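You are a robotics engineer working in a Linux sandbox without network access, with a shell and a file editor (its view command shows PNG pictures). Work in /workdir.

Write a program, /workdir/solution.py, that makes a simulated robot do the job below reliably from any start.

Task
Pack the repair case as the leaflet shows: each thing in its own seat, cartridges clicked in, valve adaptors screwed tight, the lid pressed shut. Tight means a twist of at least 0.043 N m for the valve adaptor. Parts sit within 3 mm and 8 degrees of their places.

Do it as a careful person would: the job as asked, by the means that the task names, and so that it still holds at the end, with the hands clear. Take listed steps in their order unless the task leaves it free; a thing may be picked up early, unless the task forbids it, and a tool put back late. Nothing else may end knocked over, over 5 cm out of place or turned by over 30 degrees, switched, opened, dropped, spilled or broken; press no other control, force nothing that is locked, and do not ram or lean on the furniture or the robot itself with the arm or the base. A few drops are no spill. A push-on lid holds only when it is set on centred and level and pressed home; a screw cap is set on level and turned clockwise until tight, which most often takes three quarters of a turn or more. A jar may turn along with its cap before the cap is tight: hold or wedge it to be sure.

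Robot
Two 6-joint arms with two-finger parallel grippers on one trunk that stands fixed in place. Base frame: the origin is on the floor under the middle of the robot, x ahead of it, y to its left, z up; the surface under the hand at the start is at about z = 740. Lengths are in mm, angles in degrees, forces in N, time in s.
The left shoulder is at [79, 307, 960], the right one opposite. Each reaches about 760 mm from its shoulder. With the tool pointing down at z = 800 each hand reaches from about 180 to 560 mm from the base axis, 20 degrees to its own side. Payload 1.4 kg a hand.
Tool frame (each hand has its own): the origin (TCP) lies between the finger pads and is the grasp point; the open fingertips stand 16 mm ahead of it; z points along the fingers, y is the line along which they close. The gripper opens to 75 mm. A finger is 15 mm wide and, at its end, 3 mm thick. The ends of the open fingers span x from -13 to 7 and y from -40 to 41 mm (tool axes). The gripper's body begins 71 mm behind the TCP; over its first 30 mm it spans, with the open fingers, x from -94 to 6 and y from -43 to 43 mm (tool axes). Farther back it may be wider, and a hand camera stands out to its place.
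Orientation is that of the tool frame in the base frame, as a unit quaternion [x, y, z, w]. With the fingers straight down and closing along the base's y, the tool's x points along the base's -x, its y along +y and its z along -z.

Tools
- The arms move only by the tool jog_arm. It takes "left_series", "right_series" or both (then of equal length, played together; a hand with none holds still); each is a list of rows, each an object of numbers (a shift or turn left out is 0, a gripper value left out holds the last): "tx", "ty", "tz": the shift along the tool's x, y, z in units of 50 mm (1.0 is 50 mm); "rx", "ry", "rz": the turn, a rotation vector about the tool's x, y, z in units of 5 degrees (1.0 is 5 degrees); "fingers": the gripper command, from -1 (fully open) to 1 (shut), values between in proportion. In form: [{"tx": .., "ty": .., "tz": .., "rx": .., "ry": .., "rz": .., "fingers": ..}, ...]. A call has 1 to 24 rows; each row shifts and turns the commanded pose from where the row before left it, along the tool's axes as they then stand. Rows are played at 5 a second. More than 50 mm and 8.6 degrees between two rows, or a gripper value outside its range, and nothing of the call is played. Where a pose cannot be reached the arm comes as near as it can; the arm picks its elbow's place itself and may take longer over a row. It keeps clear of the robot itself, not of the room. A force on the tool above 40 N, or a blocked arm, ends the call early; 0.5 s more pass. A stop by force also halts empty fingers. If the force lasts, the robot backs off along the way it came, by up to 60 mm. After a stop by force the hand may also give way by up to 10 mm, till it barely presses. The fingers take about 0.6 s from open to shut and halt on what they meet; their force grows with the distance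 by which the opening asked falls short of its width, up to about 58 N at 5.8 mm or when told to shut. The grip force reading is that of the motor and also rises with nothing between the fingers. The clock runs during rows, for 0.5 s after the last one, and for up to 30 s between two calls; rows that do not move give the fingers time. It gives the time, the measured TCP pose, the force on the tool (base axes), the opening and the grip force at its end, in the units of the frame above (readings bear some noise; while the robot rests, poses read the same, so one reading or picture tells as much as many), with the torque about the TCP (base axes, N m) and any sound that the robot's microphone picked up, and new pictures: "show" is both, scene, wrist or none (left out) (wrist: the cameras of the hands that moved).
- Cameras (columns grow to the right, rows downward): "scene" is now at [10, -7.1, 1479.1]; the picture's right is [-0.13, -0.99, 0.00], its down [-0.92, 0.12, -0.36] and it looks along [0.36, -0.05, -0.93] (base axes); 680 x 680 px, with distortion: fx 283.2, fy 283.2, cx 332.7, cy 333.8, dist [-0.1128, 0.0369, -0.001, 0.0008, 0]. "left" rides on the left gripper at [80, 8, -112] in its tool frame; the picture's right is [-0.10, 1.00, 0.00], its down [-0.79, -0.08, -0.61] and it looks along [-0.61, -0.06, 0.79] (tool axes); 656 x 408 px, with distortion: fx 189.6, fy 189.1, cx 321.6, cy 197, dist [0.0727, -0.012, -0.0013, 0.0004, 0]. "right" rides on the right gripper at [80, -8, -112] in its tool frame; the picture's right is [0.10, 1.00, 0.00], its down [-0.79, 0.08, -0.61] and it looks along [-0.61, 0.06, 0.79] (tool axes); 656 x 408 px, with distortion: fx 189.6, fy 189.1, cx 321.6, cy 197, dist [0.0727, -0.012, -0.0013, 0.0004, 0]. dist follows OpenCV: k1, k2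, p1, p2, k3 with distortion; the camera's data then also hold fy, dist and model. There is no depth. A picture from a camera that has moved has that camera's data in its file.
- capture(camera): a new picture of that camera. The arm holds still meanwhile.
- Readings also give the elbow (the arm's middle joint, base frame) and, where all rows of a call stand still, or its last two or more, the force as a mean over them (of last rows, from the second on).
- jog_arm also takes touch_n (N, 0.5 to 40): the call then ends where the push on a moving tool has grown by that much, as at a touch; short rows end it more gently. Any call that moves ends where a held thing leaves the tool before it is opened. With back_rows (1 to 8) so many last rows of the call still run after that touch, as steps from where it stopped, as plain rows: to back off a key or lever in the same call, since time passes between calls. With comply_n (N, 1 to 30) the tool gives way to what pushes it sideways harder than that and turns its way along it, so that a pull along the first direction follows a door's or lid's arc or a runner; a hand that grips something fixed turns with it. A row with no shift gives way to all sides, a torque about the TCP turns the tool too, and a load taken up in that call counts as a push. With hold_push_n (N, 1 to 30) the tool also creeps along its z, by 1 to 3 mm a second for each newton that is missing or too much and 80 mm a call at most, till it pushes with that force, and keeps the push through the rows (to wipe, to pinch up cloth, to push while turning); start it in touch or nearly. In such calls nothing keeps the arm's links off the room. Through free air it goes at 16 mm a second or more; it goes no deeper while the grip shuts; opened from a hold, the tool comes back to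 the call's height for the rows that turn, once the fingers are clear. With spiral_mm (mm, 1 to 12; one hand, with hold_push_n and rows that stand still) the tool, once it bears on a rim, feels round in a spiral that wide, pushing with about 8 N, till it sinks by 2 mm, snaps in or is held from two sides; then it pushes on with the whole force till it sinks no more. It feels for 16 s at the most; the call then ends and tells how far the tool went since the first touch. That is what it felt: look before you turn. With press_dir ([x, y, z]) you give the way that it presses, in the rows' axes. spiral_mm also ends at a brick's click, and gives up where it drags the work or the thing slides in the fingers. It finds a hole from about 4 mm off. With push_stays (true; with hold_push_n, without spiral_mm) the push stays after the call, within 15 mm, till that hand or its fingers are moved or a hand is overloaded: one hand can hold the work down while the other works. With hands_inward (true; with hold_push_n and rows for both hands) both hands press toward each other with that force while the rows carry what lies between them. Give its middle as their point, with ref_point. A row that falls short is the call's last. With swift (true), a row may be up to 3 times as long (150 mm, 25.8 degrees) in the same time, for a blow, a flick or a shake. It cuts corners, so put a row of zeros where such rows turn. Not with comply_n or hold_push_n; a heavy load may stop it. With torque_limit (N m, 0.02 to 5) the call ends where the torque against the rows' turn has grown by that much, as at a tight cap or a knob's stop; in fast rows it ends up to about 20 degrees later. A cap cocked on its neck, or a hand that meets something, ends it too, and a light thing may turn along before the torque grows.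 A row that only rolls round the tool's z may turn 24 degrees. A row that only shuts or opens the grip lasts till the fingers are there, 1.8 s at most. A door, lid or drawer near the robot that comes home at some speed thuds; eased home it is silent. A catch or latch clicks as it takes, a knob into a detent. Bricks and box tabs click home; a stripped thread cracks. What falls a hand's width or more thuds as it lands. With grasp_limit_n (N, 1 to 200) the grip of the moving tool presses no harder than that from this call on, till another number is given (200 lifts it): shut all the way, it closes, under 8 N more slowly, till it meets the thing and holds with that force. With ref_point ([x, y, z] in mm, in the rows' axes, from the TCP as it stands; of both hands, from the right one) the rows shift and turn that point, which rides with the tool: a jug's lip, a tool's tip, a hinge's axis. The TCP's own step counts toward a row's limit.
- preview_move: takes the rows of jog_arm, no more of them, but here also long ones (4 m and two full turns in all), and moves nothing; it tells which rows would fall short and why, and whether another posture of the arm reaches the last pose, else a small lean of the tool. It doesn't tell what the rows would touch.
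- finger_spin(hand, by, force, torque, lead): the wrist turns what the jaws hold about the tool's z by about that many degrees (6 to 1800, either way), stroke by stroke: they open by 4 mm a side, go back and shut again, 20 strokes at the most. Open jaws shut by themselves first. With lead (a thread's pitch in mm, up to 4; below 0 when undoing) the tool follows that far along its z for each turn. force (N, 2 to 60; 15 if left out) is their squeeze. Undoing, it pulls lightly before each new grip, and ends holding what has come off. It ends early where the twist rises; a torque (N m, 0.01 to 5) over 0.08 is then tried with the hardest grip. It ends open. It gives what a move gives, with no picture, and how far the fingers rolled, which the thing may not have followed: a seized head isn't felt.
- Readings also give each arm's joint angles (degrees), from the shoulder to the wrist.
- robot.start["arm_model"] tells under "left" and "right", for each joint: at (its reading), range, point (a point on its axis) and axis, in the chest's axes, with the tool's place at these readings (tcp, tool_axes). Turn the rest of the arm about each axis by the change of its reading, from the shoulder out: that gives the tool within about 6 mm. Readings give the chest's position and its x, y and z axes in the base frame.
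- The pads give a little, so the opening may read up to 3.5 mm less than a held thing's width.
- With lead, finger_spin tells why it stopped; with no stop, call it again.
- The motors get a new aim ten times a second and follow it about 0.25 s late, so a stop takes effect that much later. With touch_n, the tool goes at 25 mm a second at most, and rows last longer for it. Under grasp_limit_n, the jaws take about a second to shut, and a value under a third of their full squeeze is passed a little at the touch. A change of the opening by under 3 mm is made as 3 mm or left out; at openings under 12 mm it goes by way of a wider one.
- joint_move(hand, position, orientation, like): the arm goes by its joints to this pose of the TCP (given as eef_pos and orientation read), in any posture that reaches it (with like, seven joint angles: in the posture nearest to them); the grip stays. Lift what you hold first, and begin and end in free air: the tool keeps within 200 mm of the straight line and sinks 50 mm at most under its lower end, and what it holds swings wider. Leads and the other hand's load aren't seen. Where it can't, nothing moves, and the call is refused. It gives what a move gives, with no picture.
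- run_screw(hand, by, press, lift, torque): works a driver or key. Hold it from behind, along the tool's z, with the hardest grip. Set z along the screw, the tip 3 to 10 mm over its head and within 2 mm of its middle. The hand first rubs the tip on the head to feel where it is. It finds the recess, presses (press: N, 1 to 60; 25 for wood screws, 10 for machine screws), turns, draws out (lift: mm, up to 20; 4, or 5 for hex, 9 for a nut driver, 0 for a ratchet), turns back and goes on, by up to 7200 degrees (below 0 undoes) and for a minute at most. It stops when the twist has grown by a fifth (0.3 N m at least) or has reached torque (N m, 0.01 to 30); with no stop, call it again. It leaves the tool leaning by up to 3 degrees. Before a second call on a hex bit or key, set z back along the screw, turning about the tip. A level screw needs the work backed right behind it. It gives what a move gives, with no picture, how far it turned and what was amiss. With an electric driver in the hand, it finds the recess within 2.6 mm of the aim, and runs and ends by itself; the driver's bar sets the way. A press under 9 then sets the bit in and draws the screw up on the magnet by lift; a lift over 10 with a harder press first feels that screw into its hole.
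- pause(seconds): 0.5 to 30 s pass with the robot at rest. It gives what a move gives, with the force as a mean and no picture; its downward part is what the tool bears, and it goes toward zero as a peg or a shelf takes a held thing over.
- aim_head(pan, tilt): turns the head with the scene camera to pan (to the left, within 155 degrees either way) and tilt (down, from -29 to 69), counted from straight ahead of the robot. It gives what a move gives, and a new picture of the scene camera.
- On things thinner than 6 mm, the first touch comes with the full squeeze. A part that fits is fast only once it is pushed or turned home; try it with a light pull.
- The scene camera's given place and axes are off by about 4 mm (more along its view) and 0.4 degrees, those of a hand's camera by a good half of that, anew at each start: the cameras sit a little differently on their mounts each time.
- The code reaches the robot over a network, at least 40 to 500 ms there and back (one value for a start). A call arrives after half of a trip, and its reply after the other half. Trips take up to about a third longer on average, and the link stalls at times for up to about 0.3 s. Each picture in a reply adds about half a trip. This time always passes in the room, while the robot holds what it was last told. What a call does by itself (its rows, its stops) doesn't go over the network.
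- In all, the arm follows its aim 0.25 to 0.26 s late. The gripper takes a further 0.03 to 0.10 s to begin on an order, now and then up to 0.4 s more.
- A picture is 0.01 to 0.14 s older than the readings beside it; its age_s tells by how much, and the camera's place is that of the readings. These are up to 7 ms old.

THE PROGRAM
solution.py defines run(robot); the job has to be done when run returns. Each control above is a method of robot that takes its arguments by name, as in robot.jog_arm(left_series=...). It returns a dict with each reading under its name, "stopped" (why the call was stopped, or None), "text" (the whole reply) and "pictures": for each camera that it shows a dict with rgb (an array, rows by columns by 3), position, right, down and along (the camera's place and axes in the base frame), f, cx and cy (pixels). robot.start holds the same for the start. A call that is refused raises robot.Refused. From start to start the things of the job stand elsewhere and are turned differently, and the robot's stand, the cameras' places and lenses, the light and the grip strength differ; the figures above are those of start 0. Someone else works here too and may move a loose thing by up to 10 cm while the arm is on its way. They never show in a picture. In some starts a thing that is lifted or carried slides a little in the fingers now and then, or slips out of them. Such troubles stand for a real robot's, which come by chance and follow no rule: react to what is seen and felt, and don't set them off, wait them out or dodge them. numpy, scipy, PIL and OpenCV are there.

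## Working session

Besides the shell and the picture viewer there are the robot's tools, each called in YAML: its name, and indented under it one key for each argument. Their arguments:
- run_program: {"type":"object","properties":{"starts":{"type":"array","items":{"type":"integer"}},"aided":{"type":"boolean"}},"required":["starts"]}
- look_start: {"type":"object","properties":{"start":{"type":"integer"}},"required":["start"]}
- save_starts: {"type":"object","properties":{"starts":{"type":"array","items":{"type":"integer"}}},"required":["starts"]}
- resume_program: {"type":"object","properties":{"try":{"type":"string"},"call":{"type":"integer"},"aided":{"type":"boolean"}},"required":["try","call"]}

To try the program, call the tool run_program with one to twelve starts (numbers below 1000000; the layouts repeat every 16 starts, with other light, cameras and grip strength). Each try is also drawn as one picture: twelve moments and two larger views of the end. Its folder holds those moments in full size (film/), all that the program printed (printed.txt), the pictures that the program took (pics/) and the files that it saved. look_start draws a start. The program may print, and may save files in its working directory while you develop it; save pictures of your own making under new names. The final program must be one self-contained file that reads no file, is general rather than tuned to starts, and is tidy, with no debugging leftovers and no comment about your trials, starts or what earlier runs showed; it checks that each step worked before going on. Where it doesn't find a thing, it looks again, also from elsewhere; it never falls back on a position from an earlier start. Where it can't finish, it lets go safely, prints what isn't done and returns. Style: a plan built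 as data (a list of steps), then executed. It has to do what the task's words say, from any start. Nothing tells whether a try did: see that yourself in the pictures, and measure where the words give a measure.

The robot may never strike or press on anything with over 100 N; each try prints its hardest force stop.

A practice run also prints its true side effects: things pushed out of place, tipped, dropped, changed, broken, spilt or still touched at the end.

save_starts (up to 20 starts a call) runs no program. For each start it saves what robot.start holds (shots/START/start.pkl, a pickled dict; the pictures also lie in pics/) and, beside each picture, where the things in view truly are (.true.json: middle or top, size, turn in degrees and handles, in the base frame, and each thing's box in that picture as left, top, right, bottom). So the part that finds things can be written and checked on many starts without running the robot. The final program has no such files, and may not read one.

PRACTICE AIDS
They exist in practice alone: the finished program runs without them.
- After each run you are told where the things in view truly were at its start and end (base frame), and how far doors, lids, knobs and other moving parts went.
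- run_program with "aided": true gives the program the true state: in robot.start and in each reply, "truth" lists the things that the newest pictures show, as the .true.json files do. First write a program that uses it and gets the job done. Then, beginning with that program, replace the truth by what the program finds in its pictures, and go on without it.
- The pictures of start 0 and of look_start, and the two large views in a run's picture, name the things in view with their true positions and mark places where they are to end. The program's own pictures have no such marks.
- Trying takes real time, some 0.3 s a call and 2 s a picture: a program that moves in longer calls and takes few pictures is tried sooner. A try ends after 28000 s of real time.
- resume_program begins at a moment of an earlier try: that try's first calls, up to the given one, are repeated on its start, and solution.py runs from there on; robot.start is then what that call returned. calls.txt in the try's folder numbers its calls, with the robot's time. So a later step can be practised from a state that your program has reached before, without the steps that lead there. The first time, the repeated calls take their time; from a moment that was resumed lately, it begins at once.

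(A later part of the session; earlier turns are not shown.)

```bash
cd /workdir && cat src/n_plan.py src/l_bench.py
```

```text
# ---------------------------------------------------------------- the job

ATTEMPTS = 6
PRESSES = (12, 20, 27, 33, 38)


class Packer:
    """The steps of the job, each of which may be begun again after a trouble."""

    def __init__(self, robot):
        self.hands = Hands(robot)
        self.bench, self.arms = self.hands.bench, self.hands.arms
        self.shunned, self.last_grasp = [], None

    def look_round(self):
        picture = self.hands.head_picture()
        self.bench.survey(picture)
        self.bench.update(picture)
        self.hands.calibrate()
        self.hands.seek(self.bench.missing())

    def bring_case_near(self):
        bench, goal = self.bench, place_for_case(self.bench)
        way = np.vstack([carry(between(bench.case, goal, share), CASE_SPOTS * [1.05, 1.08, 1]) for share in np.linspace(0.2, 1, 5)])
        mark("goal", change=to_six(inverse(bench.case) @ goal)[[0, 1, 5]], place=goal[:2, 3])
        for _ in range(4):
            if norm(to_six(inverse(bench.case) @ goal) * [1, 1, 1, 1, 1, 2.5]) < 18:
                return
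            self.clear(way, None, goal)
            self.hands.drag_case(*plan_drag(self.arms, bench, goal))
        raise Trouble("the case does not come near")

    def clear(self, points, spared, case):
        """Move the things aside that are in the way of some points."""
        for _ in range(12):
            things = [thing for thing in self.bench.in_the_way(points) if thing is not spared]
            if not things:
                return
            moves = [(self.plan(thing, case @ thing.kind.seats[0], kept_free=points), thing) for thing in things]
            move, thing = min(moves, key=lambda each: each[0].cost if each[0] else np.inf)
            if move is None:
                self.draw_near(thing, spared)
            else:
                self.make(move, thing)
        raise Trouble("things stay in the way")

    def plan(self, thing, place, kept_free=(), terrain=None):
        """A thing's next move toward a place, or aside if some points are to be kept free."""
        bench = self.bench
        terrain = terrain or bench.terrain(thing)
        seating = seating_costs(self.arms, thing.kind, place, Terrain(bench.fixtures, []) if len(kept_free) else terrain)
        spots = bench.free_spots(thing, terrain, place[:3, 3], kept_free)
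        return plan_move(self.arms, thing, place, seating, terrain, spots, self.shunned, aside=len(kept_free) > 0)

    def make(self, move, thing):
        """Make a move. Tells whether the thing is now held, ready for its seat."""
        mark("plan", kind=thing.kind.name, cost=move.cost, side=move.arm.side, direct=move.leave is None, tilt=lean_of(move.take @ DOWN))
        self.last_grasp = move.arm, move.take
        taken = self.hands.take(move.arm, thing, move.take, finely=move.leave is None)
        if taken and move.leave is not None:
            self.hands.set_down(move.arm, move.leave, move.rest)
        return move.arm.load is not None

    def draw_near(self, thing, spared=None):
        """Slide a thing that no hand can take toward where one can."""
        pulls = [pull for pull in (plan_pull(arm, self.bench, thing) for arm in self.arms) if pull]
        if not pulls:
            raise Trouble(f"the {thing.kind.name} is out of reach")
        pull = min(pulls, key=lambda each: each.cost)
        mark("pull", kind=thing.kind.name, cost=pull.cost, side=pull.arm.side, tilt=lean_of(pull.tool @ DOWN), way=pull.way[:2], elbow=pull.arm.solve(pull.tool)[2])
        if spared is None:
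            self.clear(pull.sweep(thing), thing, self.bench.case)
        if self.hands.draw_in(pull, thing):
            self.bench.update(self.hands.head_picture())

    def make_way(self, thing, place):
        """Deal with what keeps a thing from its seat: the case's place, its neighbours or its own place."""
        bench = self.bench
        bare = bench.terrain(*bench.loose())
        if np.isinf(seating_costs(self.arms, thing.kind, place, bare)).all():
            return self.bring_case_near()
        move = self.plan(thing, place, terrain=bare)
        points = carry(move.take, np.vstack([BODY_SPOTS, finger_spots(thing.kind.width + 12)])) if move else ()
        if move and any(other is not thing for other in bench.in_the_way(points)):
            return self.clear(points, thing, bench.case)
        return self.draw_near(thing)

    def fetch(self, kind, seat):
        """Get a thing of a kind into a hand, held as its seat asks. Returns the arm."""
        bench = self.bench
        for _ in range(12):
            if not bench.loose(kind):
                raise Trouble(f"the {kind.name} does not show")
            moves = [(self.plan(thing, bench.case @ seat), thing) for thing in bench.loose(kind)]
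            move, thing = min(moves, key=lambda each: each[0].cost if each[0] else 1000 + reaches(each[1].centre).min())
            if move is None:
                self.make_way(thing, bench.case @ seat)
            elif self.make(move, thing):
                return move.arm
        raise Trouble(f"the {kind.name} does not come to hand")

    def packed(self, kind, seat):
        return next((thing for thing in self.bench.things
                     if thing.kind is kind and thing.seat is not None and norm((thing.seat - seat)[:3, 3]) < 1), None)

    def lay(self, name, number, presses=()):
        kind = KINDS[name]
        if not self.packed(kind, kind.seats[number]):
            arm = self.fetch(kind, kind.seats[number])
            self.hands.insert(arm, kind.seats[number], presses)
            self.hands.sight_packed(arm, self.hands.let_go(arm))

    def click_in(self, name, number):
        self.lay(name, number, PRESSES)

    def screw_on(self, name, number):
        kind, seat = KINDS[name], KINDS[name].seats[number]
        if not self.packed(kind, seat):
            self.hands.insert(self.fetch(kind, seat), seat)
        thing = self.packed(kind, seat)
        self.hands.sight_packed(self.hands.screw_tight(thing), thing)

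    def stand_clear(self):
        self.hands.head_picture()

    def let_go_safely(self):
        """Put what a hand holds back where it lay, and open the hands."""
        for arm in self.arms:
            load = arm.load
            if load and load.thing.seat is None and arm.opening > 0.6 * load.opening:
                try:
                    self.hands.set_down(arm, load.origin @ load.grasp, load.origin)
                except Trouble as trouble:
                    print(f"While putting back the {load.thing.kind.name}: {trouble}")
            arm.load = None
            if not arm.parked:
                self.hands.draw_back(arm)

    def recover(self, step):
        """Free the hands, and see anew where things are."""
        self.shunned += [self.last_grasp] * bool(self.last_grasp)
        self.let_go_safely()
        for arm in self.arms:
            arm.local_frames.clear()
        if step.action is not Packer.look_round:
            picture = self.hands.head_picture()
            self.bench.follow_case(picture)
            self.bench.update(picture)
            self.hands.seek([kind for kind in self.bench.missing()])

    def carry_out(self, step):
        """Do a step, beginning again after each trouble. Tells whether it got done."""
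        self.shunned, self.last_grasp = [], None
        mark("begin", kind=step.text)
        for attempt in range(ATTEMPTS):
            try:
                if attempt:
                    self.recover(step)
                step.action(self, *step.arguments)
                return True
            except Trouble as trouble:
                mark("trouble", why=str(trouble))
                print(f"{step.text}: {trouble}")
        return False


@dataclass
class Step:
    text: str
    action: object
    arguments: tuple = ()


def steps_for(verb, action, *names):
    """One step for each seat of the named kinds."""
    return [Step(f"{verb} {name}" + f" {number + 1}" * (len(KINDS[name].seats) > 1), action, (name, number))
            for name in names for number in range(len(KINDS[name].seats))]


PLAN = [
    Step("look round", Packer.look_round),
    Step("bring the case near", Packer.bring_case_near),
    *steps_for("lay in", Packer.lay, "green lever", "yellow lever", "blue lever"),
    *steps_for("click in", Packer.click_in, "cartridge"),
    *steps_for("lay in", Packer.lay, "spoke key", "patch tin", "rim tape", "brake pad"),
    *steps_for("screw on", Packer.screw_on, "valve adaptor"),
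    *steps_for("stand in", Packer.lay, "lamp cell", "inflator head", "chalk", "glue pot"),
    *steps_for("press on", Packer.click_in, "lid"),
    Step("stand clear", Packer.stand_clear),
]


def run(robot):
    packer = Packer(robot)
    for number, step in enumerate(PLAN):
        if not packer.carry_out(step):
            packer.let_go_safely()
            print("Not done: " + ", ".join(left.text for left in PLAN[number:]))
            return
    print("The case is packed and shut.")
# ---------------------------------------------------------------- what is on the bench

FIXTURE_SLOPE = 1.8


class Bench:
    """The case, the things and the fixtures, as they were last seen."""

    def __init__(self):
        self.case, self.things = None, []
        self.fixtures = np.zeros(MAP_SHAPE, np.uint8)
        self.firm, self.beyond = np.zeros(MAP_SHAPE, bool), False
        stamp(self.fixtures, DECK, MAP_CORNER, base=BENCH_Z)
        for side in SIGNS:
            cv2.circle(self.fixtures, (arm_base(side)[:2] - MAP_CORNER).astype(int).tolist(), 112, 255, -1)

    def survey(self, picture):
        """Learn from the head's picture where the case is, where the bench ends, and what tall things stand on it."""
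        self.case = find_case(picture)
        if self.case is None:
            raise Trouble("the case does not show")
        search = Search(picture, [CASE_SHELL.moved(self.case)])
        outline = cv2.convexHull(np.argwhere(search.top)[:, ::-1].astype(np.int32))
        within = cv2.fillConvexPoly(np.zeros(search.top.shape, np.uint8), outline, 1)
        intruding = (cv2.erode(within, disc(8)) > 0) & search.bulky
        heights = FIXTURE_SLOPE * COARSE * cv2.distanceTransform(search.bulky.astype(np.uint8), cv2.DIST_L2, 3)
        heights = np.minimum(heights, 255).astype(np.uint8) * grown(intruding.astype(np.uint8), 6)
        self.fixtures = np.maximum(self.fixtures, cv2.resize(heights, MAP_SHAPE[::-1]))
        self.firm = cv2.resize(search.top.astype(np.uint8), MAP_SHAPE[::-1]) > 0
        self.beyond = grown(np.uint8(search.top), 16) == 0

    def loose(self, kind=None):
        return [thing for thing in self.things if thing.seat is None and kind in (None, thing.kind)]

    def missing(self):
        return [kind for kind in KINDS.values() for _ in kind.seats[sum(thing.kind is kind for thing in self.things):]]

    def search(self, picture, known=()):
        packed = [thing.mesh for thing in self.things if thing.seat is not None]
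        return Search(picture, [CASE_SHELL.moved(self.case), *packed], self.beyond).pass_over(known)

    def update(self, picture):
        """Find the loose things anew in the head's picture. Those at the rim of what it shows stay as they were known."""
        def in_plain_view(thing):
            return sample(plain, [(thing.centre[:2] - MAP_CORNER) / COARSE]).any()

        search = self.search(picture)
        plain = cv2.erode(search.top.astype(np.uint8), disc(4))
        unseen = [thing for thing in self.loose() if not in_plain_view(thing)]
        self.things = [thing for thing in self.things if thing.seat is not None]
        self.things += [find.thing for find in search.things(self.missing()) if find.likeness > 0.88 or in_plain_view(find.thing)]
        self.adopt([Find(thing, thing.kind.mesh) for thing in unseen])

    def adopt(self, finds):
        """Take up the likeliest finds of things that are missing."""
        for find in sorted(finds, key=lambda find: -find.likeness):
            if find.thing.kind in self.missing() and all(norm(other.centre - find.thing.centre) > 24 for other in self.things):
                self.things.append(find.thing)

    def follow_case(self, picture):
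        """Find the case anew in the head's picture, unless it shows where it was."""
        clear = picture.without(self.meshes(*self.loose()), 1)
        found = match(clear, paint_case, picture.view_of(self.case), [8, 8, 0.1, 0.05, 0.05, 3], (2.5, 1.6, 1.0, 0.7))
        case = picture.camera @ found.view if found.score > 0.5 else find_case(picture)
        mark("follow", score=found.score, change=None if case is None else to_six(inverse(self.case) @ case))
        if case is not None:
            self.move_case(case)

    def move_case(self, case):
        for thing in self.things:
            if thing.seat is not None:
                thing.pose = case @ inverse(self.case) @ thing.pose
        self.case = case

    def meshes(self, *but):
        return [thing.mesh for thing in self.things if thing not in but]

    def terrain(self, *but):
        case = [] if self.case is None else [CASE_MESH.moved(self.case)]
        return Terrain(self.fixtures, case + [thing.bulk for thing in self.things if thing not in but])

    def in_the_way(self, points):
        """The loose things that come near some points."""
        def meets(thing):
            return (np.abs(carry(inverse(thing.pose), points) - thing.kind.middle) < thing.kind.size / 2 + 12).all(-1).any()

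        return list(filter(meets, self.loose()))

    def free_spots(self, thing, terrain, toward, kept_free=(), count=10):
        """Places with room to set a thing down, well within reach and spread out."""
        spots = np.mgrid[250:540:20, -560:561:20].reshape(2, -1).T
        radius = thing.kind.size.max() / 2 + 24
        blocked = ((terrain.tight > 0) | ~self.firm).astype(np.uint8)
        for point in kept_free:
            cv2.circle(blocked, (point[:2] - MAP_CORNER).astype(int).tolist(), 8, 1, -1)
        room, reach = on_map(cv2.distanceTransform(1 - blocked, cv2.DIST_L2, 3), spots), reaches(spots)
        cost = (norm(spots - thing.pose[:2, 3]) + norm(spots - toward[:2])) / 4 + np.abs(reach - 380).min(0) / 3
        cost = np.where(room > radius, cost - 2 * np.minimum(room - radius, 30), np.inf)
        chosen = []
        while len(chosen) < count:
            shared = np.where(reach.max(0) < 470, cost, np.inf)
            best = (shared if len(chosen) % 2 and np.isfinite(shared).any() else cost).argmin()
            if np.isinf(cost[best]):
                break
            chosen.append(spots[best])
            cost[norm(spots - spots[best]) < 70] = np.inf
        return chosen
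```

```bash
cd /workdir && cat src/g_parts.py src/k_grasp.py src/k_reach.py
```

```text
# ---------------------------------------------------------------- the things to pack

ALONG_X = turn_y(90)
ROUND = tuple(range(0, 360, 15))
LID_TOP = 35.0
LID_SHELL = box((-140.5, 140.5), (-83.5, 83.5), (0, LID_TOP), CASE_GREY, 20)


def lever_mesh(colour):
    def bar(*sections):
        return loft([(x, -7, 0, -half, half) for x, half in sections], colour).moved(ALONG_X)

    def ridge(start, end, half, top):
        return loft([(7, start, end, -half, half), (top - 1, start, end, -half, half),
                     (top, start + 0.8, end - 0.8, 0.8 - half, half - 0.8)], colour)

    hole = lathe([(4.7, 7, None), (3.3, 7, colour), (3.3, 0, np.multiply(colour, 0.45))], 12).moved(shift(-41.9))
    return joined([bar((-51.8, 5.8), (-49.2, 7.8), (-45.2, 7.8)), bar((-38.6, 7.8), (45.5, 7.8), (51.8, 4.7)), hole,
                   *(box((-45.2, -38.6), ys, (0, 7), colour) for ys in ((3.3, 7.8), (-7.8, -3.3))),
                   ridge(-29, 29.7, 4.5, 11.7), ridge(45.2, 52, 4.8, 11.7)])


def turned(*outline):
    """A turned body that starts on its axis or at its bore."""
    return lathe([(*outline[0], None), *outline[1:]], sides=max(16, int(1.4 * max(row[0] for row in outline))))


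def part_meshes():
    soot, slate, steel, white = (28, 29, 29), (50, 49, 49), (140, 140, 138), (200, 195, 190)
    brass, dull_brass, amber, rust = (190, 152, 70), (125, 100, 38), (150, 118, 32), (148, 74, 56)
    green, card = (48, 112, 58), (90, 65, 44)
    blocks = [box((x - 5.8, x + 5.8), (-4.6, 4.6), (5.5, 15), rust) for x in (-13.9, 0, 13.9)]
    return {
        "rim tape": turned((12, 0), (20.7, 0, soot), (20.7, 16, soot), (13, 16, slate), (12, 16, (165, 125, 92)), (12, 0, card)),
        "patch tin": turned((0, 0), (18.5, 0, steel), (18.5, 11, (120, 120, 120)), (19.2, 11, green), (19.2, 17, green), (0, 17, green)),
        "spoke key": turned((4.4, 0), (14.7, 0, steel), (14.7, 12, (105, 108, 106)), (4.4, 12, (150, 150, 150)), (4.4, 0, soot)),
        "brake pad": joined([box((-20.8, 20.8), (-5.3, 5.3), (0, 5.5), steel), *blocks]),
        "glue pot": turned((0, 0), (9.7, 0, amber), (9.7, 20, amber), (6.8, 21.6, amber), (6.8, 31, white), (0, 31, white)),
        "chalk": turned((0, 0), (5.7, 0, white), (5.7, 30, white), (0, 30, white)),
        "inflator head": turned((0, 0), (8.5, 0, soot), (8.5, 14, (75, 20, 16)), (10, 14, soot), (10, 21.6, soot), (5, 21.6, slate),
                                (5, 30, (95, 74, 22)), (0, 30, brass)),
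        "lamp cell": turned((0, 0), (5.7, 0, soot), (5.7, 19.5, soot), (5.7, 28.5, dull_brass), (1.9, 28.5, brass), (1.9, 30, white),
                            (0, 30, white)),
        "cartridge": turned((0, -44), (5.5, -42.5, steel), (9.3, -38.5, steel), (10.7, -33, steel), (10.7, -23, steel),
                            (10.7, 9.7, (165, 82, 28)), (10.7, 16, steel), (9, 23, steel), (4, 30, steel), (4, 44, steel),
                            (0, 44, steel)).moved(shift(z=11) @ ALONG_X),
        "valve adaptor": turned((0, 6), (3, 6, soot), (3, 0, (60, 45, 15)), (7.1, 0, dull_brass), (7.1, 11, (160, 128, 50)),
                                (3.4, 11, (160, 128, 50)), (3.4, 20, (160, 128, 50)), (0, 20, brass)),
        "lid": joined([box((-45.4, 45.4), (-7, 7), (15.7, 22.4), BLACK),
                       *(box(xs, (-6.6, 6.6), (0, 15.7), BLACK) for xs in ((-45.4, -34.7), (34.7, 45.4)))]).moved(shift(z=LID_TOP)),
        "green lever": lever_mesh((45, 112, 62)), "yellow lever": lever_mesh((180, 140, 40)), "blue lever": lever_mesh((55, 85, 155)),
    }


@dataclass(eq=False)
class Kind:
    """A sort of thing. Its frame has the origin in the middle of its underside and x along its length.

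    The fingertips end `tips` over its underside, and it sinks by `rim` into its seat. `spins` are the turns
    that leave it the same, and `holds` the places along it, each with a turn, where the fingers may take it. A long
    thing enters its seat with a `lean`, lengthwise and crosswise.
    """
    name: str
    width: float
    tips: float
    rim: float
    seats: list
    spins: tuple = ROUND
    holds: tuple = ((0, 0),)
    grip: float = 40.0
    topples: bool = False
    ribbed: bool = False
    ledge: float = 0.0
    weight: float = 0.0
    lean: tuple = ()
    clear: tuple = ()

    def __post_init__(self):
        self.mesh = MESHES[self.name]
        self.bulk = joined([self.mesh, *self.clear])
        self.outline = np.unique(self.bulk.corners().round(1), axis=0)
        self.centre = (self.mesh.corners().min(0) + self.mesh.corners().max(0)) / 2
        self.middle = (self.outline.min(0) + self.outline.max(0)) / 2
        self.size, self.span = np.ptp(self.outline, axis=0), np.ptp(self.mesh.corners(), axis=0).max()

    def width_for(self, grasp):
        """How wide it is between the fingers of tool poses in its own frame."""
        return np.where((np.abs(grasp[..., 0, 1]) > 0.7) & (self.spins != ROUND), self.size[0], self.width)

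    def rests(self):
        """The ways it can rest on the bench."""
        return [np.eye(4)] + [shift(-self.centre[2], 0, self.size[0] / 2 + 0.2) @ ALONG_X] * self.topples


def seats_at(places, z=FLOOR, yaw=0):
    return [shift(x, y, z) @ turn_z(yaw) for x, y in places]


def both_ways(*places):
    return tuple(itertools.product(places, (0, 180)))


MESHES = part_meshes()
KINDS = {kind.name: kind for kind in (
    *(Kind(f"{colour} lever", 16, 9.5, 4.1, seats_at([seat]), (0,), both_ways(0, -10, 10, -20, 20), ribbed=True, lean=(2.5, 9))
      for colour, seat in zip(("green", "yellow", "blue"), LEVER_SEATS)),
    Kind("cartridge", 22, 4.5, 14, seats_at([(42.1, y) for y in CLIP_YS], 7.6), (0,), ((-2.5, 0), (2.5, 180)), 60),
    Kind("spoke key", 30, 4, 13.8, seats_at([KEY_SEAT])),
    Kind("patch tin", 39, 7, 4.5, seats_at([TIN_SEAT])),
    Kind("rim tape", 42, 5, 9.6, seats_at([TAPE_SEAT]), grip=10),
    Kind("brake pad", 11, 6.5, 4.5, seats_at(PAD_SEATS, yaw=90), (0, 180), ((0, 0), (-13, 0), (13, 0), (0, 90))),
    Kind("valve adaptor", 15, 3.5, 4.7, seats_at(STUDS, 12.8), topples=True),
    Kind("lamp cell", 12, 12, 9, seats_at(CELL_SEATS), topples=True),
    Kind("inflator head", 21, 10.5, 7.1, seats_at([HEAD_SEAT]), topples=True),
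    Kind("chalk", 12, 12, 9, seats_at([CHALK_SEAT]), grip=30, topples=True),
    Kind("glue pot", 20, 10, 7, seats_at([GLUE_SEAT]), grip=30, topples=True),
    Kind("lid", 14, LID_TOP + 0.5, WALL_TOP - FLOOR, seats_at([(0, 0)]), (0, 180), grip=60,
         ledge=LID_TOP, weight=2.2, lean=(1.5, 2.5), clear=(LID_SHELL,)),
)}
ADAPTOR, LID = KINDS["valve adaptor"], KINDS["lid"]


@dataclass(eq=False)
class Thing:
    """One of the things. Once it is packed, `seat` is its pose in the case."""
    kind: Kind
    pose: np.ndarray
    seat: np.ndarray = None

    @property
    def mesh(self):
        return self.kind.mesh.moved(self.pose)

    @property
    def bulk(self):
        return self.kind.bulk.moved(self.pose)

    @property
    def centre(self):
        return carry(self.pose, self.kind.centre)

    @property
    def lying(self):
        return lean_of(self.pose) > 45

    @property
    def round(self):
        """Whether a turn on the bench leaves it the same."""
        return self.kind.spins == ROUND and not self.lying

    def headings(self, step):
        return [0] if self.round else range(0, 180 if len(self.kind.spins) == 2 else 360, step)

    def turned(self, angle):
        return Thing(self.kind, pose(self.centre) @ turn_z(angle) @ pose(-self.centre) @ self.pose)


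# ---------------------------------------------------------------- choosing grasps

TILT_STEP = 7.5
RELAY_COST = 6.0
HOVER = 42.0


def grasps_of(kind):
    """Tool poses in a thing's frame, in rows of growing tilt, and what each costs."""
    steps = 18 if kind.topples else 7
    along, side = np.array(kind.holds).T[..., None]
    tilt = TILT_STEP * np.arange(-steps, steps + 1)
    grasps = shift(along) @ turn_z(side) @ turn_y(-tilt) @ DOWN @ pose(-PINCH)
    tips = carry(grasps, FINGER_SPOTS)[..., 2].min(-1)
    height = np.where(np.abs(tilt) < 55, kind.tips - tips, kind.tips + 5)
    return shift(z=height) @ grasps, np.abs(along) / 12 + 2 * (side == 90) + 0 * tilt


def grounded(tools, opening, ledge):
    """Tool poses raised or lowered till the fingertips touch the bench, or a ledge over it."""
    return shift(z=ledge - lowest(tools, finger_spots(opening))) @ tools


def rated(arm, tools, opening, terrain, leeway=0.0):
    """How awkward tool poses are for an arm, for rough and for fine work: infinite where it does not get there or meets something.

    A stretched arm trembles.
    """
    cost = np.full((2, *tools.shape[:-2]), np.inf)
    fit = (tools[..., 2, 2] < -0.6) & (np.abs(tools[..., 2, 1]) < 0.2)
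    slack = np.minimum(*(joint_room(arm.solve(shift(z=z) @ tools[fit])) for z in (0, HOVER))) + leeway
    fit[fit], slack = slack > 3.5, slack[slack > 3.5]
    body, elbow = terrain.room(carry(tools[fit], BODY_SPOTS)) + leeway, arm.solve(tools[fit])[:, 2]
    opening = np.broadcast_to(opening, fit.shape)[fit]
    snug, wide = (terrain.room(carry(tools[fit], finger_spots(opening + more)), tight=True) + 0.5 for more in (0, 8))
    rough = lean_of(tools[fit] @ DOWN) / 12 + 16 / slack + 25 / np.maximum(body, 2) + 1.5 * (wide < 0) - np.minimum(snug, 0)
    rough = np.where((body > 2) & (snug > -1.5 - 3 * leeway), rough + (np.maximum(52 - elbow, 0) / 12) ** 2, np.inf)
    cost[:, fit] = rough, rough + (np.maximum(62 - elbow, 0) / 6) ** 2
    return cost


def seat_costs(arm, kind, place, grasps, terrain, leeway=0.0):
    """How awkward it is to hold a thing in its seat, for each of its spins."""
    tools = place @ turn_z(np.reshape(kind.spins, (-1,) + (1,) * (grasps.ndim - 2))) @ grasps
    lean = lean_of(tools @ DOWN)
    cost = rated(arm, tools, kind.width_for(grasps) + 5, terrain, leeway)[1] + (lean / 14) ** 2
    return np.where((kind is ADAPTOR) & (lean > 1 + 2 * leeway), np.inf, cost)


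def seating_costs(arms, kind, place, terrain):
    """How awkward each grasp is for each arm at a seat."""
    return np.array([seat_costs(arm, kind, place, grasps_of(kind)[0], terrain).min(0) for arm in arms])


@dataclass
class Move:
    """Where an arm takes a thing and, unless it goes straight to its seat, where the tool sets it down and how it then rests."""
    cost: float
    arm: Arm
    take: np.ndarray
    leave: np.ndarray = None
    rest: np.ndarray = None


def plan_move(arms, thing, place, seating, terrain, spots, shunned=(), aside=False):
    """The next move on the cheapest way of a thing to its seat, by way of free spots if need be or if it is to go aside."""
    kind = thing.kind
    grasps, grasp_cost = grasps_of(kind)
    spins, widths = turn_z(np.reshape(kind.spins, (-1, 1, 1))), kind.width_for(grasps)

    def table(arm, rest):
        tools = grounded(rest @ spins @ grasps, kind.width, kind.ledge)
        cost = rated(arm, tools, widths + 12, terrain) + grasp_cost
        for other, tool in shunned:
            apart = to_six(inverse(tool) @ tools.reshape(-1, 4, 4)).reshape(*cost.shape[1:], 6)
            cost += 7 * (other is arm) * (norm(apart[..., :3]) < 30) * (norm(apart[..., 3:]) < 25)
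        return cost.min(1), cost.argmin(1)

    def tables(rest):
        return map(np.array, zip(*(table(arm, rest) for arm in arms)))

    onward = np.stack([np.full_like(seating, np.inf), seating], 1)
    taking, take_spins = tables(thing.pose)
    rests = [shift(*spot, BENCH_Z) @ turn_z(yaw) @ rest for spot in spots for way, rest in enumerate(kind.rests())
             for yaw in range(0, 360 // (2 if len(kind.spins) == 2 else 1), 30 if way or kind.spins != ROUND else 360)]
    if rests and (aside or (taking + onward).min() > seating.min() + RELAY_COST + 3):
        costs, rest_spins = map(np.array, zip(*map(tables, rests)))
        leans = np.arange(-2, 3) if kind is ADAPTOR else np.arange(-1, 2) if kind.topples else np.arange(1)
        tilts = np.clip(np.arange(costs.shape[-1])[:, None] + leans, 0, costs.shape[-1] - 1)
        detour = np.array([norm(rest[:2, 3] - thing.pose[:2, 3]) + norm(rest[:2, 3] - place[:2, 3]) for rest in rests]) / 400
        leaving = costs[:, :, 0][..., tilts] + 0.8 * np.abs(leans) + RELAY_COST + detour[:, None, None, None, None]
        for _ in range(3):
            by_way = leaving + (costs + onward).min((1, 2, 3, 4))[:, None, None, None, None]
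            onward[:, 0] = by_way.min((0, 4))
    total = taking + onward + np.reshape([0, np.inf if aside else 0], (2, 1, 1))
    if np.isinf(total.min()):
        return None
    which, direct, hold, tilt = best = np.unravel_index(total.argmin(), total.shape)
    move = Move(total[best], arms[which], thing.pose @ spins[take_spins[best], 0, 0] @ grasps[hold, tilt])
    if not direct:
        rest, lean = np.unravel_index(by_way[:, which, hold, tilt].argmin(), (len(rests), len(leans)))
        tilt, move.rest = tilts[tilt, lean], rests[rest]
        move.leave = move.rest @ spins[rest_spins[rest, which, 0, hold, tilt], 0, 0] @ grasps[hold, tilt]
    return move


# ---------------------------------------------------------------- bringing things within reach

CASE_SPOTS = spots_on(CASE_SHELL.only(CASE_SHELL.normals[:, 2] > 0.5), 16) - [0, 0, 8]
RIM_SPOTS = CASE_SPOTS[(np.abs(CASE_SPOTS[:, :2]) > np.subtract(CASE_HALF, 8)).any(1)]
SCREW_TIPS = 14.0


def reaches(points):
    """How far points are from each arm's base."""
    return np.array([norm(points[..., :2] - arm_base(side)[:2]) for side in SIGNS])


def place_for_case(bench):
    """Where the case serves the arms best, counting what it takes to drag it there."""
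    here = np.append(bench.case[:2, 3], yaw_of(bench.case))
    steps = np.vstack([np.zeros(3), np.mgrid[260:600:15, -360:361:15, -24:25:12].reshape(3, -1).T - here * [1, 1, 0]])
    x, y, yaw = np.moveaxis(here + np.linspace(0.2, 1, 5)[:, None, None] * steps, -1, 0)
    ways = shift(x, y, BENCH_Z) @ turn_z(yaw)
    sound = cv2.erode(np.uint8(bench.firm & (bench.fixtures == 0)), disc(6))
    cost = np.where(on_map(sound, carry(ways[-1], RIM_SPOTS)).all(1), 5 + norm(steps * [1, 1, 2.5]) / 50, np.inf)
    cost[(on_map(bench.fixtures, carry(ways, RIM_SPOTS[::3])) > 0).any((0, 2))] = np.inf
    for thing in bench.loose():
        inside = np.abs(carry(inverse(ways), spots_on(thing.bulk, 60))[..., :2]) < np.add(CASE_HALF, 20)
        cost += inside.all(3).any((0, 2)) * (40 if thing.kind is LID else 4.5)
    cost[0] = 0
    for kind in KINDS.values():
        for thing, seat in zip(bench.loose(kind), kind.seats[::-1]):
            places = carry(ways[-1], seat[None, :3, 3])[:, 0]
            easy = {ADAPTOR: 425, LID: 480}.get(kind, 450)
            seating = (np.maximum(reaches(places) - easy, 0) / 35) ** 2 + (np.maximum(245 - places[:, 0], 0) / 12) ** 2
            cost += (seating + np.minimum((np.maximum(reaches(thing.centre) - 470, 0) / 60) ** 2, RELAY_COST)[:, None]).min(0)
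    return ways[-1, cost.argmin()]


def wall_grasps():
    """Tool poses in the case's frame that pinch its wall."""
    x, y = np.subtract(CASE_HALF, WALL_THICK / 2)
    places = [shift(along, side * y) for side in (-1, 1) for along in range(-120, 121, 20)]
    places += [shift(side * x, along) @ turn_z(90) for side in (-1, 1) for along in range(-60, 61, 20)]
    tools = np.array([place @ turn_z(side) @ turn_y(tilt) @ DOWN @ pose(-PINCH)
                      for place in places for side in (0, 180) for tilt in range(-40, 41, 10)])
    return shift(z=FLOOR + 1.5 - carry(tools, FINGER_SPOTS)[..., 2].min(-1)) @ tools


def plan_drag(arms, bench, goal):
    """An arm, a grasp of the case's wall, and how far toward a goal they get the case."""
    grasps, terrain, bare = wall_grasps(), bench.terrain(), Terrain(bench.fixtures, [])
    for end in (between(bench.case, goal, share) for share in (1, 0.6, 0.3)):
        costs = np.array([rated(arm, bench.case @ grasps, 13, terrain)[0]
                          + sum(rated(arm, between(bench.case, end, share) @ grasps, 4, bare)[0] for share in (0.5, 1)) / 2
                          for arm in arms])
        if np.isfinite(costs).any():
            which, grasp = np.unravel_index(costs.argmin(), costs.shape)
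            return arms[which], grasps[grasp], end
    raise Trouble("no hand can take hold of the case")


@dataclass
class Pull:
    """A fingertip, the tool's pose with it on top of a thing, and the way that it then draws the thing."""
    cost: float
    arm: Arm
    tip: np.ndarray
    tool: np.ndarray
    way: np.ndarray

    def sweep(self, thing):
        """Points that the hand and the thing pass through."""
        points = np.vstack([carry(self.tool, BODY_SPOTS), carry(self.tool, finger_spots(FULL_OPENING)[::3]), spots_on(thing.bulk, 12)])
        return (points + np.linspace(0, 1, 8)[:, None, None] * self.way).reshape(-1, 3)


def plan_pull(arm, bench, thing):
    """The best way for an arm to draw a thing toward its easy reach with one fingertip, or None."""
    size, base = thing.kind.size, arm_base(arm.side)
    places = carry(thing.pose, np.unique(np.mgrid[-1:2, -1:2, :1].reshape(3, -1).T * 0.26 * size * (size > 60), axis=0) + thing.kind.middle)
    places[:, 2] = BENCH_Z + on_map(Terrain(0 * bench.fixtures, [thing.bulk]).tight, places)
    outward = angle_of(*(thing.centre - base)[1::-1])
    heading, tilt, roll = np.array(list(itertools.product(outward + np.arange(-180, 180, 12), range(0, 77, 4), (-90, 90)))).T
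    tips = np.column_stack([0 * roll, np.sign(roll) * (FULL_OPENING / 2 + 2.8), 0 * roll + 11])
    turns = turn_z(heading) @ turn_y(-tilt) @ DOWN @ turn_z(roll)
    tips[:, 1] *= -np.sign(turns[:, 2, 1] * tips[:, 1] + 1e-9)
    tools = pose(places)[:, None] @ turns @ pose(-tips)
    terrain = Terrain(bench.fixtures, [CASE_MESH.moved(bench.case)])
    cost = strain(arm, tools, terrain)
    pulls = []
    for direction, length in itertools.product(range(0, 360, 20), (50, 90, 130)):
        way = turn_z(direction)[:3, 0] * length
        end = thing.centre + way
        awkward = max(norm((end - base)[:2]) - 450, 0) / 12 + max(260 - end[0], 0) / 6
        spots = spots_on(thing.bulk, 12) + np.multiply.outer([0.5, 1], way)[:, None]
        if awkward < max(norm((thing.centre - base)[:2]) - 450, 0) / 12 + max(260 - thing.centre[0], 0) / 6 - 2 \
                and on_map(bench.firm, spots).all() and not on_map(terrain.tight, spots).any():
            lead = (places - thing.centre)[:, :2] @ way[:2] / length
            skew = (norm((places - thing.centre)[:, :2]) - lead) / 12
            total = cost + skew[:, None] + awkward
            total[np.isfinite(total)] += strain(arm, pose(way) @ tools[np.isfinite(total)], terrain) / 2
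            best = np.unravel_index(total.argmin(), total.shape)
            pull = Pull(total[best], arm, tips[best[1]], tools[best], way)
            pull.cost += 4.5 * sum(other is not thing for other in bench.in_the_way(pull.sweep(thing)))
            pulls.append(pull)
    return min((pull for pull in pulls if np.isfinite(pull.cost)), key=lambda pull: pull.cost, default=None)


def strain(arm, tools, terrain):
    """How awkward tool poses are with the fingers wide open, at any lean."""
    joints = arm.solve(tools)
    slack, cost = joint_room(joints), np.full(tools.shape[:-2], np.inf)
    fit = slack > 3
    body = terrain.room(carry(tools[fit], BODY_SPOTS))
    cost[fit] = np.where(body > 4, lean_of(tools[fit] @ DOWN) / 15 + 16 / slack[fit] + 25 / np.maximum(body, 4), np.inf)
    return cost


def stroke_steps(arm, tools, terrain):
    """For vertical tool poses all round, at growing headings, how many clockwise steps the arm can take from each."""
    fit = np.isfinite(rated(arm, tools, ADAPTOR.width + 9, terrain, 2.5)[0]) & (arm.solve(tools)[:, 2] > 40)
    fit &= joint_room(arm.solve(tools)) > 5
    return np.cumprod([np.roll(fit, step) for step in range(len(tools))], axis=0).sum(0) - 1
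```

```bash
cd /workdir && cat src/a_head.py src/c_kin.py src/f_case.py src/i_room.py
```

```text
"""Pack the touring repair case as its leaflet shows.

The head camera finds the things on the bench. A hand camera then measures each thing, and the
case, by matching a drawing of it to the picture. The joints are steered one by one against their
friction. Lengths are in mm, angles in degrees, and a pose is a 4 x 4 matrix.
"""
import itertools
import math
from dataclasses import dataclass, field

import cv2
import numpy as np
from scipy.optimize import least_squares
from scipy.spatial.transform import Rotation

BENCH_Z = 740.0


class Trouble(Exception):
    """A step did not go as it should."""


# ---------------------------------------------------------------- poses

def pose(place=(0, 0, 0), turn=None):
    result = np.zeros(np.shape(place)[:-1] + (4, 4)) + np.eye(4)
    result[..., :3, 3] = place
    if turn is not None:
        result[..., :3, :3] = turn
    return result


def shift(x=0.0, y=0.0, z=0.0):
    return pose(np.stack(np.broadcast_arrays(x, y, z), -1))


def turn_in_plane(angle, i, j):
    result = np.zeros(np.shape(angle) + (4, 4)) + np.eye(4)
    c, s = np.cos(np.radians(angle)), np.sin(np.radians(angle))
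    result[..., i, i], result[..., i, j], result[..., j, i], result[..., j, j] = c, -s, s, c
    return result


def turn_x(angle):
    return turn_in_plane(angle, 1, 2)


def turn_y(angle):
    return turn_in_plane(angle, 2, 0)


def turn_z(angle):
    return turn_in_plane(angle, 0, 1)


def inverse(frame):
    return np.linalg.inv(frame)


def carry(frame, points):
    """Points in the frame's parent; a stack of frames takes a list of points."""
    turned = np.asarray(points, float) @ np.swapaxes(frame[..., :3, :3], -1, -2)
    return turned + (frame[:3, 3] if frame.ndim == 2 else frame[..., None, :3, 3])


def from_six(six):
    """The pose of a shift and a rotation vector."""
    return pose(six[:3], cv2.Rodrigues(np.radians(np.asarray(six[3:6], float)))[0])


def to_six(frame):
    turn = Rotation.from_matrix(frame[..., :3, :3]).as_rotvec()
    return np.concatenate([frame[..., :3, 3], np.degrees(turn)], -1)


def between(first, second, share):
    """The pose at a share of the straight way from one pose to another."""
    return first @ from_six(to_six(inverse(first) @ second) * share)


def angle_of(y, x):
    return np.degrees(np.arctan2(y, x))


def yaw_of(frame, axis=0):
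    return angle_of(frame[..., 1, axis], frame[..., 0, axis])


def lean_of(frame):
    """How far the z axis stands from upright."""
    return np.degrees(np.arccos(np.clip(frame[..., 2, 2], -1, 1)))


def wrapped(angle, period=360.0):
    return (angle + period / 2) % period - period / 2


def norm(vectors):
    return np.linalg.norm(vectors, axis=-1)


# ---------------------------------------------------------------- the arms' build

SIGNS = {"left": -1, "right": 1}
JOINT_RANGE = np.array([[-148, -88, 16, -88, 2, -118], [173, 118, 175, 88, 178, 118]], float)
UPPER_ARM, FOREARM, WRIST_LINK = 264.0, (-60.0, 0.0, 245.0), 74.0
TCP_FROM_WRIST = np.array([44.0, 0.0, 166.3])
DOWN = turn_y(180)


def arm_base(side):
    return np.array([60.0, -300.0 * SIGNS[side], 960.0])


def elbow_pose(side, joints):
    turned = pose(arm_base(side)) @ turn_z(SIGNS[side] * joints[..., 0])
    return turned @ shift(20) @ turn_y(joints[..., 1]) @ shift(z=UPPER_ARM)


def tool_pose(side, joints):
    sign = SIGNS[side]
    wrist = elbow_pose(side, joints) @ turn_y(joints[..., 2]) @ pose(FOREARM) @ turn_y(joints[..., 3])
    hand = shift(z=WRIST_LINK) @ turn_x(sign * (joints[..., 4] - 90)) @ turn_z(sign * joints[..., 5])
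    return wrist @ hand @ pose(TCP_FROM_WRIST)


def joints_for(side, tool):
    """The joint angles for tool poses. A pose that is too far off gets a straight elbow."""
    sign = SIGNS[side]
    x, y, z = np.moveaxis((tool @ pose(-TCP_FROM_WRIST))[..., :3, 3] - arm_base(side), -1, 0)
    heading = angle_of(y, x)
    seen = turn_z(-heading) @ tool
    pitch = angle_of(seen[..., 0, 2], seen[..., 2, 2]) % 360
    swing = -np.degrees(np.arcsin(np.clip(seen[..., 1, 2], -1, 1)))
    roll = yaw_of(turn_x(-swing) @ turn_y(-pitch) @ seen)
    out = np.hypot(x, y) - 20 - WRIST_LINK * np.sin(np.radians(pitch))
    up = z - WRIST_LINK * np.cos(np.radians(pitch))
    forearm = norm(FOREARM)
    bend = np.arccos(np.clip((out ** 2 + up ** 2 - UPPER_ARM ** 2 - forearm ** 2) / (2 * UPPER_ARM * forearm), -1, 1))
    shoulder = angle_of(out, up) - angle_of(forearm * np.sin(bend), UPPER_ARM + forearm * np.cos(bend))
    elbow = np.degrees(bend) - angle_of(FOREARM[0], FOREARM[2])
    return np.stack([sign * heading, shoulder, elbow, pitch - shoulder - elbow, 90 + sign * swing, sign * roll], -1)


def joint_room(joints):
    """How far the nearest joint is from an end of its range."""
    return np.minimum(joints - JOINT_RANGE[0], JOINT_RANGE[1] - joints).min(-1)


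def leverage(side, joints, point=(0, 0, 0)):
    """How a point of the tool shifts, and how the tool turns, for a degree of each joint: a 6 x 6 matrix."""
    here, nudged = (tool_pose(side, angles) @ pose(point) for angles in (joints, joints + 0.01 * np.eye(6)))
    return np.hstack([nudged[:, :3, 3] - here[:3, 3], to_six(nudged @ inverse(here))[:, 3:]]).T / 0.01


def read_joints(side, reply):
    """The joint readings, with their rounding undone by the places of the tool and the elbow."""
    def places(angles):
        return np.concatenate([tool_pose(side, angles)[..., :3, 3], elbow_pose(side, angles)[..., :3, 3]], -1)

    joints = np.delete(np.array(reply[side + "_joint angles"], float), 2)
    slope = (places(joints + 0.01 * np.eye(6)) - places(joints)).T / 0.01
    miss = np.concatenate([reply[side + "_eef_pos"], reply[side + "_elbow"]]) - places(joints)
    weighted = slope.T * [100, 100, 100, 9, 9, 0]
    return joints + np.linalg.solve(weighted @ slope + 800 * np.eye(6), weighted @ miss)


# ---------------------------------------------------------------- the case

CASE_HALF = (144.0, 87.0)
FLOOR, WALL_TOP, WALL_THICK = 6.0, 14.4, 2.8
CASE_GREY, BLACK = (130, 130, 130), (42, 42, 42)
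LEVER_SEATS = [(-75.9, -1.9), (-75.9, 29.1), (-75.9, 60.0)]
CLIP_XS, CLIP_YS = (24.1, 60.1), (57.3, 19.2)
PAD_SEATS = [(36.1, -49.9), (62.0, -49.9)]
CELL_SEATS = [(117.8, 63.9), (117.8, 37.0)]
STUDS = [(120.6, 7.7), (120.6, -22.9)]
TAPE_SEAT, TIN_SEAT, KEY_SEAT = (-107.8, -50.8), (-51.9, -50.9), (-1.85, -53.8)
HEAD_SEAT, GLUE_SEAT, CHALK_SEAT = (91.9, -20.9), (93.0, -59.9), (123.9, -61.9)


def case_mesh():
    def ring(place, inner, top, thick=2.6):
        return tube(inner, inner + thick, (FLOOR, top), CASE_GREY).moved(shift(*place))

    half_x, half_y = (half - WALL_THICK for half in CASE_HALF)
    wall = fence(half_x, half_y, WALL_THICK, (1.5, WALL_TOP), CASE_GREY)
    inner = (np.abs(wall.quads[..., :2]).max(1) < [half_x + 0.1, half_y + 0.1]).all(1)
    wall.quads[inner, :, 2] = np.maximum(wall.quads[inner, :, 2], FLOOR)
    clip = joined([box((-3.6, 3.6), ys, (FLOOR, top), BLACK)
                   for ys, top in (((-12.15, 12.15), 7.6), ((12.15, 14.05), 21.6), ((-14.05, -12.15), 21.6))])
    parts = [wall, ring(TAPE_SEAT, 0, 15.6, 10.9), ring(TIN_SEAT, 19.6, 10.5), ring(KEY_SEAT, 0, 19.8, 3.7),
             ring(HEAD_SEAT, 9.7, 13.1), ring(GLUE_SEAT, 10.6, 13.0)]
    parts += [fence(52.7, 8.7, 2.55, (FLOOR, 10.1), CASE_GREY).moved(shift(*seat)) for seat in LEVER_SEATS]
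    parts += [fence(6.25, 21.85, 2.55, (FLOOR, 10.5), CASE_GREY).moved(shift(*seat)) for seat in PAD_SEATS]
    parts += [clip.moved(shift(x, y)) for x in CLIP_XS for y in CLIP_YS]
    parts += [ring(seat, 6.75, 15.0) for seat in (*CELL_SEATS, CHALK_SEAT)]
    parts += [ring(seat, 0, 8.5, 5.5) for seat in STUDS]
    parts += [tube(0, 2.35, (8.5, 17.5), (165, 165, 165)).moved(shift(*seat)) for seat in STUDS]
    mesh = joined(parts)
    return mesh.only(mesh.normals[:, 2] > -0.5)


def stamp(heights, mesh, corner, scale=1, base=0.0):
    """Raise a map of heights to the top of a mesh. Rows run along y and columns along x."""
    tops = mesh.quads[..., 2].max(1) - base
    faces = np.flatnonzero(mesh.normals[:, 2] > 0.05)
    layer = np.zeros_like(heights)
    for face in faces[np.argsort(tops[faces])]:
        outline = np.rint((mesh.quads[face, :, :2] - corner) * scale * 16).astype(np.int32)
        cv2.fillConvexPoly(layer, outline, float(tops[face]), cv2.LINE_8, 4)
    np.maximum(heights, layer, out=heights)


def case_painter(mesh):
    """A function that paints the case on the bench, with its floor darker near the ribs."""
    corner, heights = np.array([-160, -100]), np.zeros((800, 1280), np.float32)
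    stamp(heights, mesh, corner, 4, FLOOR)
    shade = np.exp(-0.35 * cv2.GaussianBlur(np.minimum(heights / 4, 1), (0, 0), 12)
                   - 0.55 * cv2.GaussianBlur(np.minimum(heights / 12, 1), (0, 0), 17))
    sight_lines = {}

    def paint(picture, view, margin):
        drawing = draw(picture, mesh.moved(view), margin)
        if drawing is None:
            return None
        lens = picture.matrix.tobytes()
        if lens not in sight_lines:
            sight_lines[lens] = picture.rays(picture.grid()).reshape(picture.rgb.shape).astype(np.float32)
        eye = inverse(view).astype(np.float32)
        rays = sight_lines[lens][drawing.window] @ eye[:3, :3].T
        depth = (FLOOR - eye[2, 3]) / np.minimum(rays[..., 2], -1e-3)
        spots = eye[:2, 3] + rays[..., :2] * depth[..., None]
        inside = (np.abs(spots) < np.subtract(CASE_HALF, 0.5)).all(2)
        floor = sample(shade, (spots - corner) * 4)[..., None] * np.float32(CASE_GREY)
        ground = np.where(inside[..., None], floor, 0.8 * BENCH_COLOUR)
        drawing.colour = (drawing.colour + (1 - drawing.cover[..., None]) * ground).astype(np.float32)
        visible = inside & ~picture.hidden[drawing.window]
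        if visible.any():
            drawing.colour *= np.median(picture.rgb[drawing.window][visible] / drawing.colour[visible], 0)
        drawing.depth = np.where((drawing.depth == 0) & inside, depth, drawing.depth).astype(np.float32)
        drawing.cover = np.maximum(drawing.cover, inside).astype(np.float32)
        return drawing
    return paint


CASE_MESH = case_mesh()
CASE_SHELL = box(*((-half - 2, half + 2) for half in CASE_HALF), (0, WALL_TOP), CASE_GREY, 20)
paint_case = case_painter(CASE_MESH)


# ---------------------------------------------------------------- room to move

MAP_CORNER, MAP_SHAPE = np.array([-100, -1000]), (2000, 1200)
DECK = box((-100, 150), (-432, 432), (BENCH_Z, 895), BLACK, 40)
CAMERA_BOX = box((-15, 15), (-22, 22), (-23, 1), BLACK, 10).moved(shift(80, 0, -112) @ turn_y(-37.6))


def spots_on(mesh, spacing):
    """Points that cover a mesh about evenly."""
    points = np.concatenate([mesh.corners(), mesh.quads.mean(1), ((mesh.quads + np.roll(mesh.quads, 1, 1)) / 2).reshape(-1, 3)])
    return points[np.unique(np.rint(points / spacing), axis=0, return_index=True)[1]]


BODY_SPOTS = spots_on(joined([box((-94, 8), (-48, 48), (-101, -69), BLACK, 12), box((-86, -2), (-60, 60), (-190, -101), BLACK, 12),
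                              CAMERA_BOX]), 20)
FINGER_SPOTS = np.vstack([spots_on(FINGER.only(FINGER.quads[..., 2].min(1) > 0), 2.5), spots_on(FINGER, 10)]) + [0, 0, 1]


def finger_spots(opening):
    one = carry(shift(y=np.asarray(opening) / 2), FINGER_SPOTS)
    return np.concatenate([one, one * [1, -1, 1]], -2)


def lowest(frame, points):
    """How high the lowest of some points is over the bench."""
    return carry(frame, points)[..., 2].min(-1) - BENCH_Z


def on_map(image, points):
    """A map's values under points of the base frame."""
    columns, rows = np.moveaxis(np.clip(points[..., :2] - MAP_CORNER + 0.5, 0, np.array(MAP_SHAPE[::-1]) - 1).astype(int), -1, 0)
    return image[rows, columns]


class Terrain:
    """How high things stand over the bench, widened by a small and by a large margin."""

    def __init__(self, fixtures, meshes):
        heights = fixtures.copy()
        for mesh in meshes:
            stamp(heights, mesh, MAP_CORNER, base=BENCH_Z)
        self.tight, self.loose = (cv2.dilate(heights, np.ones((size, size), np.uint8)) for size in (3, 25))

    def room(self, points, tight=False):
        """The least height of each set of points over what is under them."""
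        return (points[..., 2] - BENCH_Z - on_map(self.tight if tight else self.loose, points)).min(-1)


def paced(side, corners, pace):
    """Joint angles through the given ones, spaced for about `pace` mm a row."""
    tools = tool_pose(side, corners)
    lengths = np.maximum(norm(np.diff(tools[:, :3, 3], axis=0)), 4 * np.abs(np.diff(corners, axis=0)).max(1)) + 1e-6
    marks = np.concatenate([[0], np.cumsum(lengths)])
    shares = np.linspace(0, 1, 4 + math.ceil(marks[-1] / pace))[1:]
    eased = shares - np.sin(2 * np.pi * shares) / (2 * np.pi) * min(0.7, 0.2 + 4 / len(shares))
    return np.column_stack([np.interp(eased * marks[-1], marks, angles) for angles in corners.T])


def route(arm, goal, spots, terrain, margin=22.0):
    """Joint angles up, across and down to a tool pose, as low as is safe, or None."""
    start = arm.tool
    for level in np.arange(min(start[2, 3], goal[2, 3]), 1120, 12):
        rise, fall = (shift(z=np.linspace(0, max(level - end[2, 3], 0), 8)) @ end for end in (start, goal))
        across = arm.tool_at(np.linspace(arm.solve(rise[-1]), arm.solve(fall[-1]), 48))
        across[:, 2, 3] = np.linspace(rise[-1, 2, 3], fall[-1, 2, 3], 48)
        joints = np.clip(arm.solve(np.concatenate([rise, across, fall[::-1]])), JOINT_RANGE[0] + 2, JOINT_RANGE[1] - 2)
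        if terrain.room(carry(arm.tool_at(joints[7:-7]), spots)).min() > margin:
            return joints
    return None


def parking(side):
    return shift(170, -520 * SIGNS[side], 1010) @ turn_z(-50 * SIGNS[side]) @ DOWN
```

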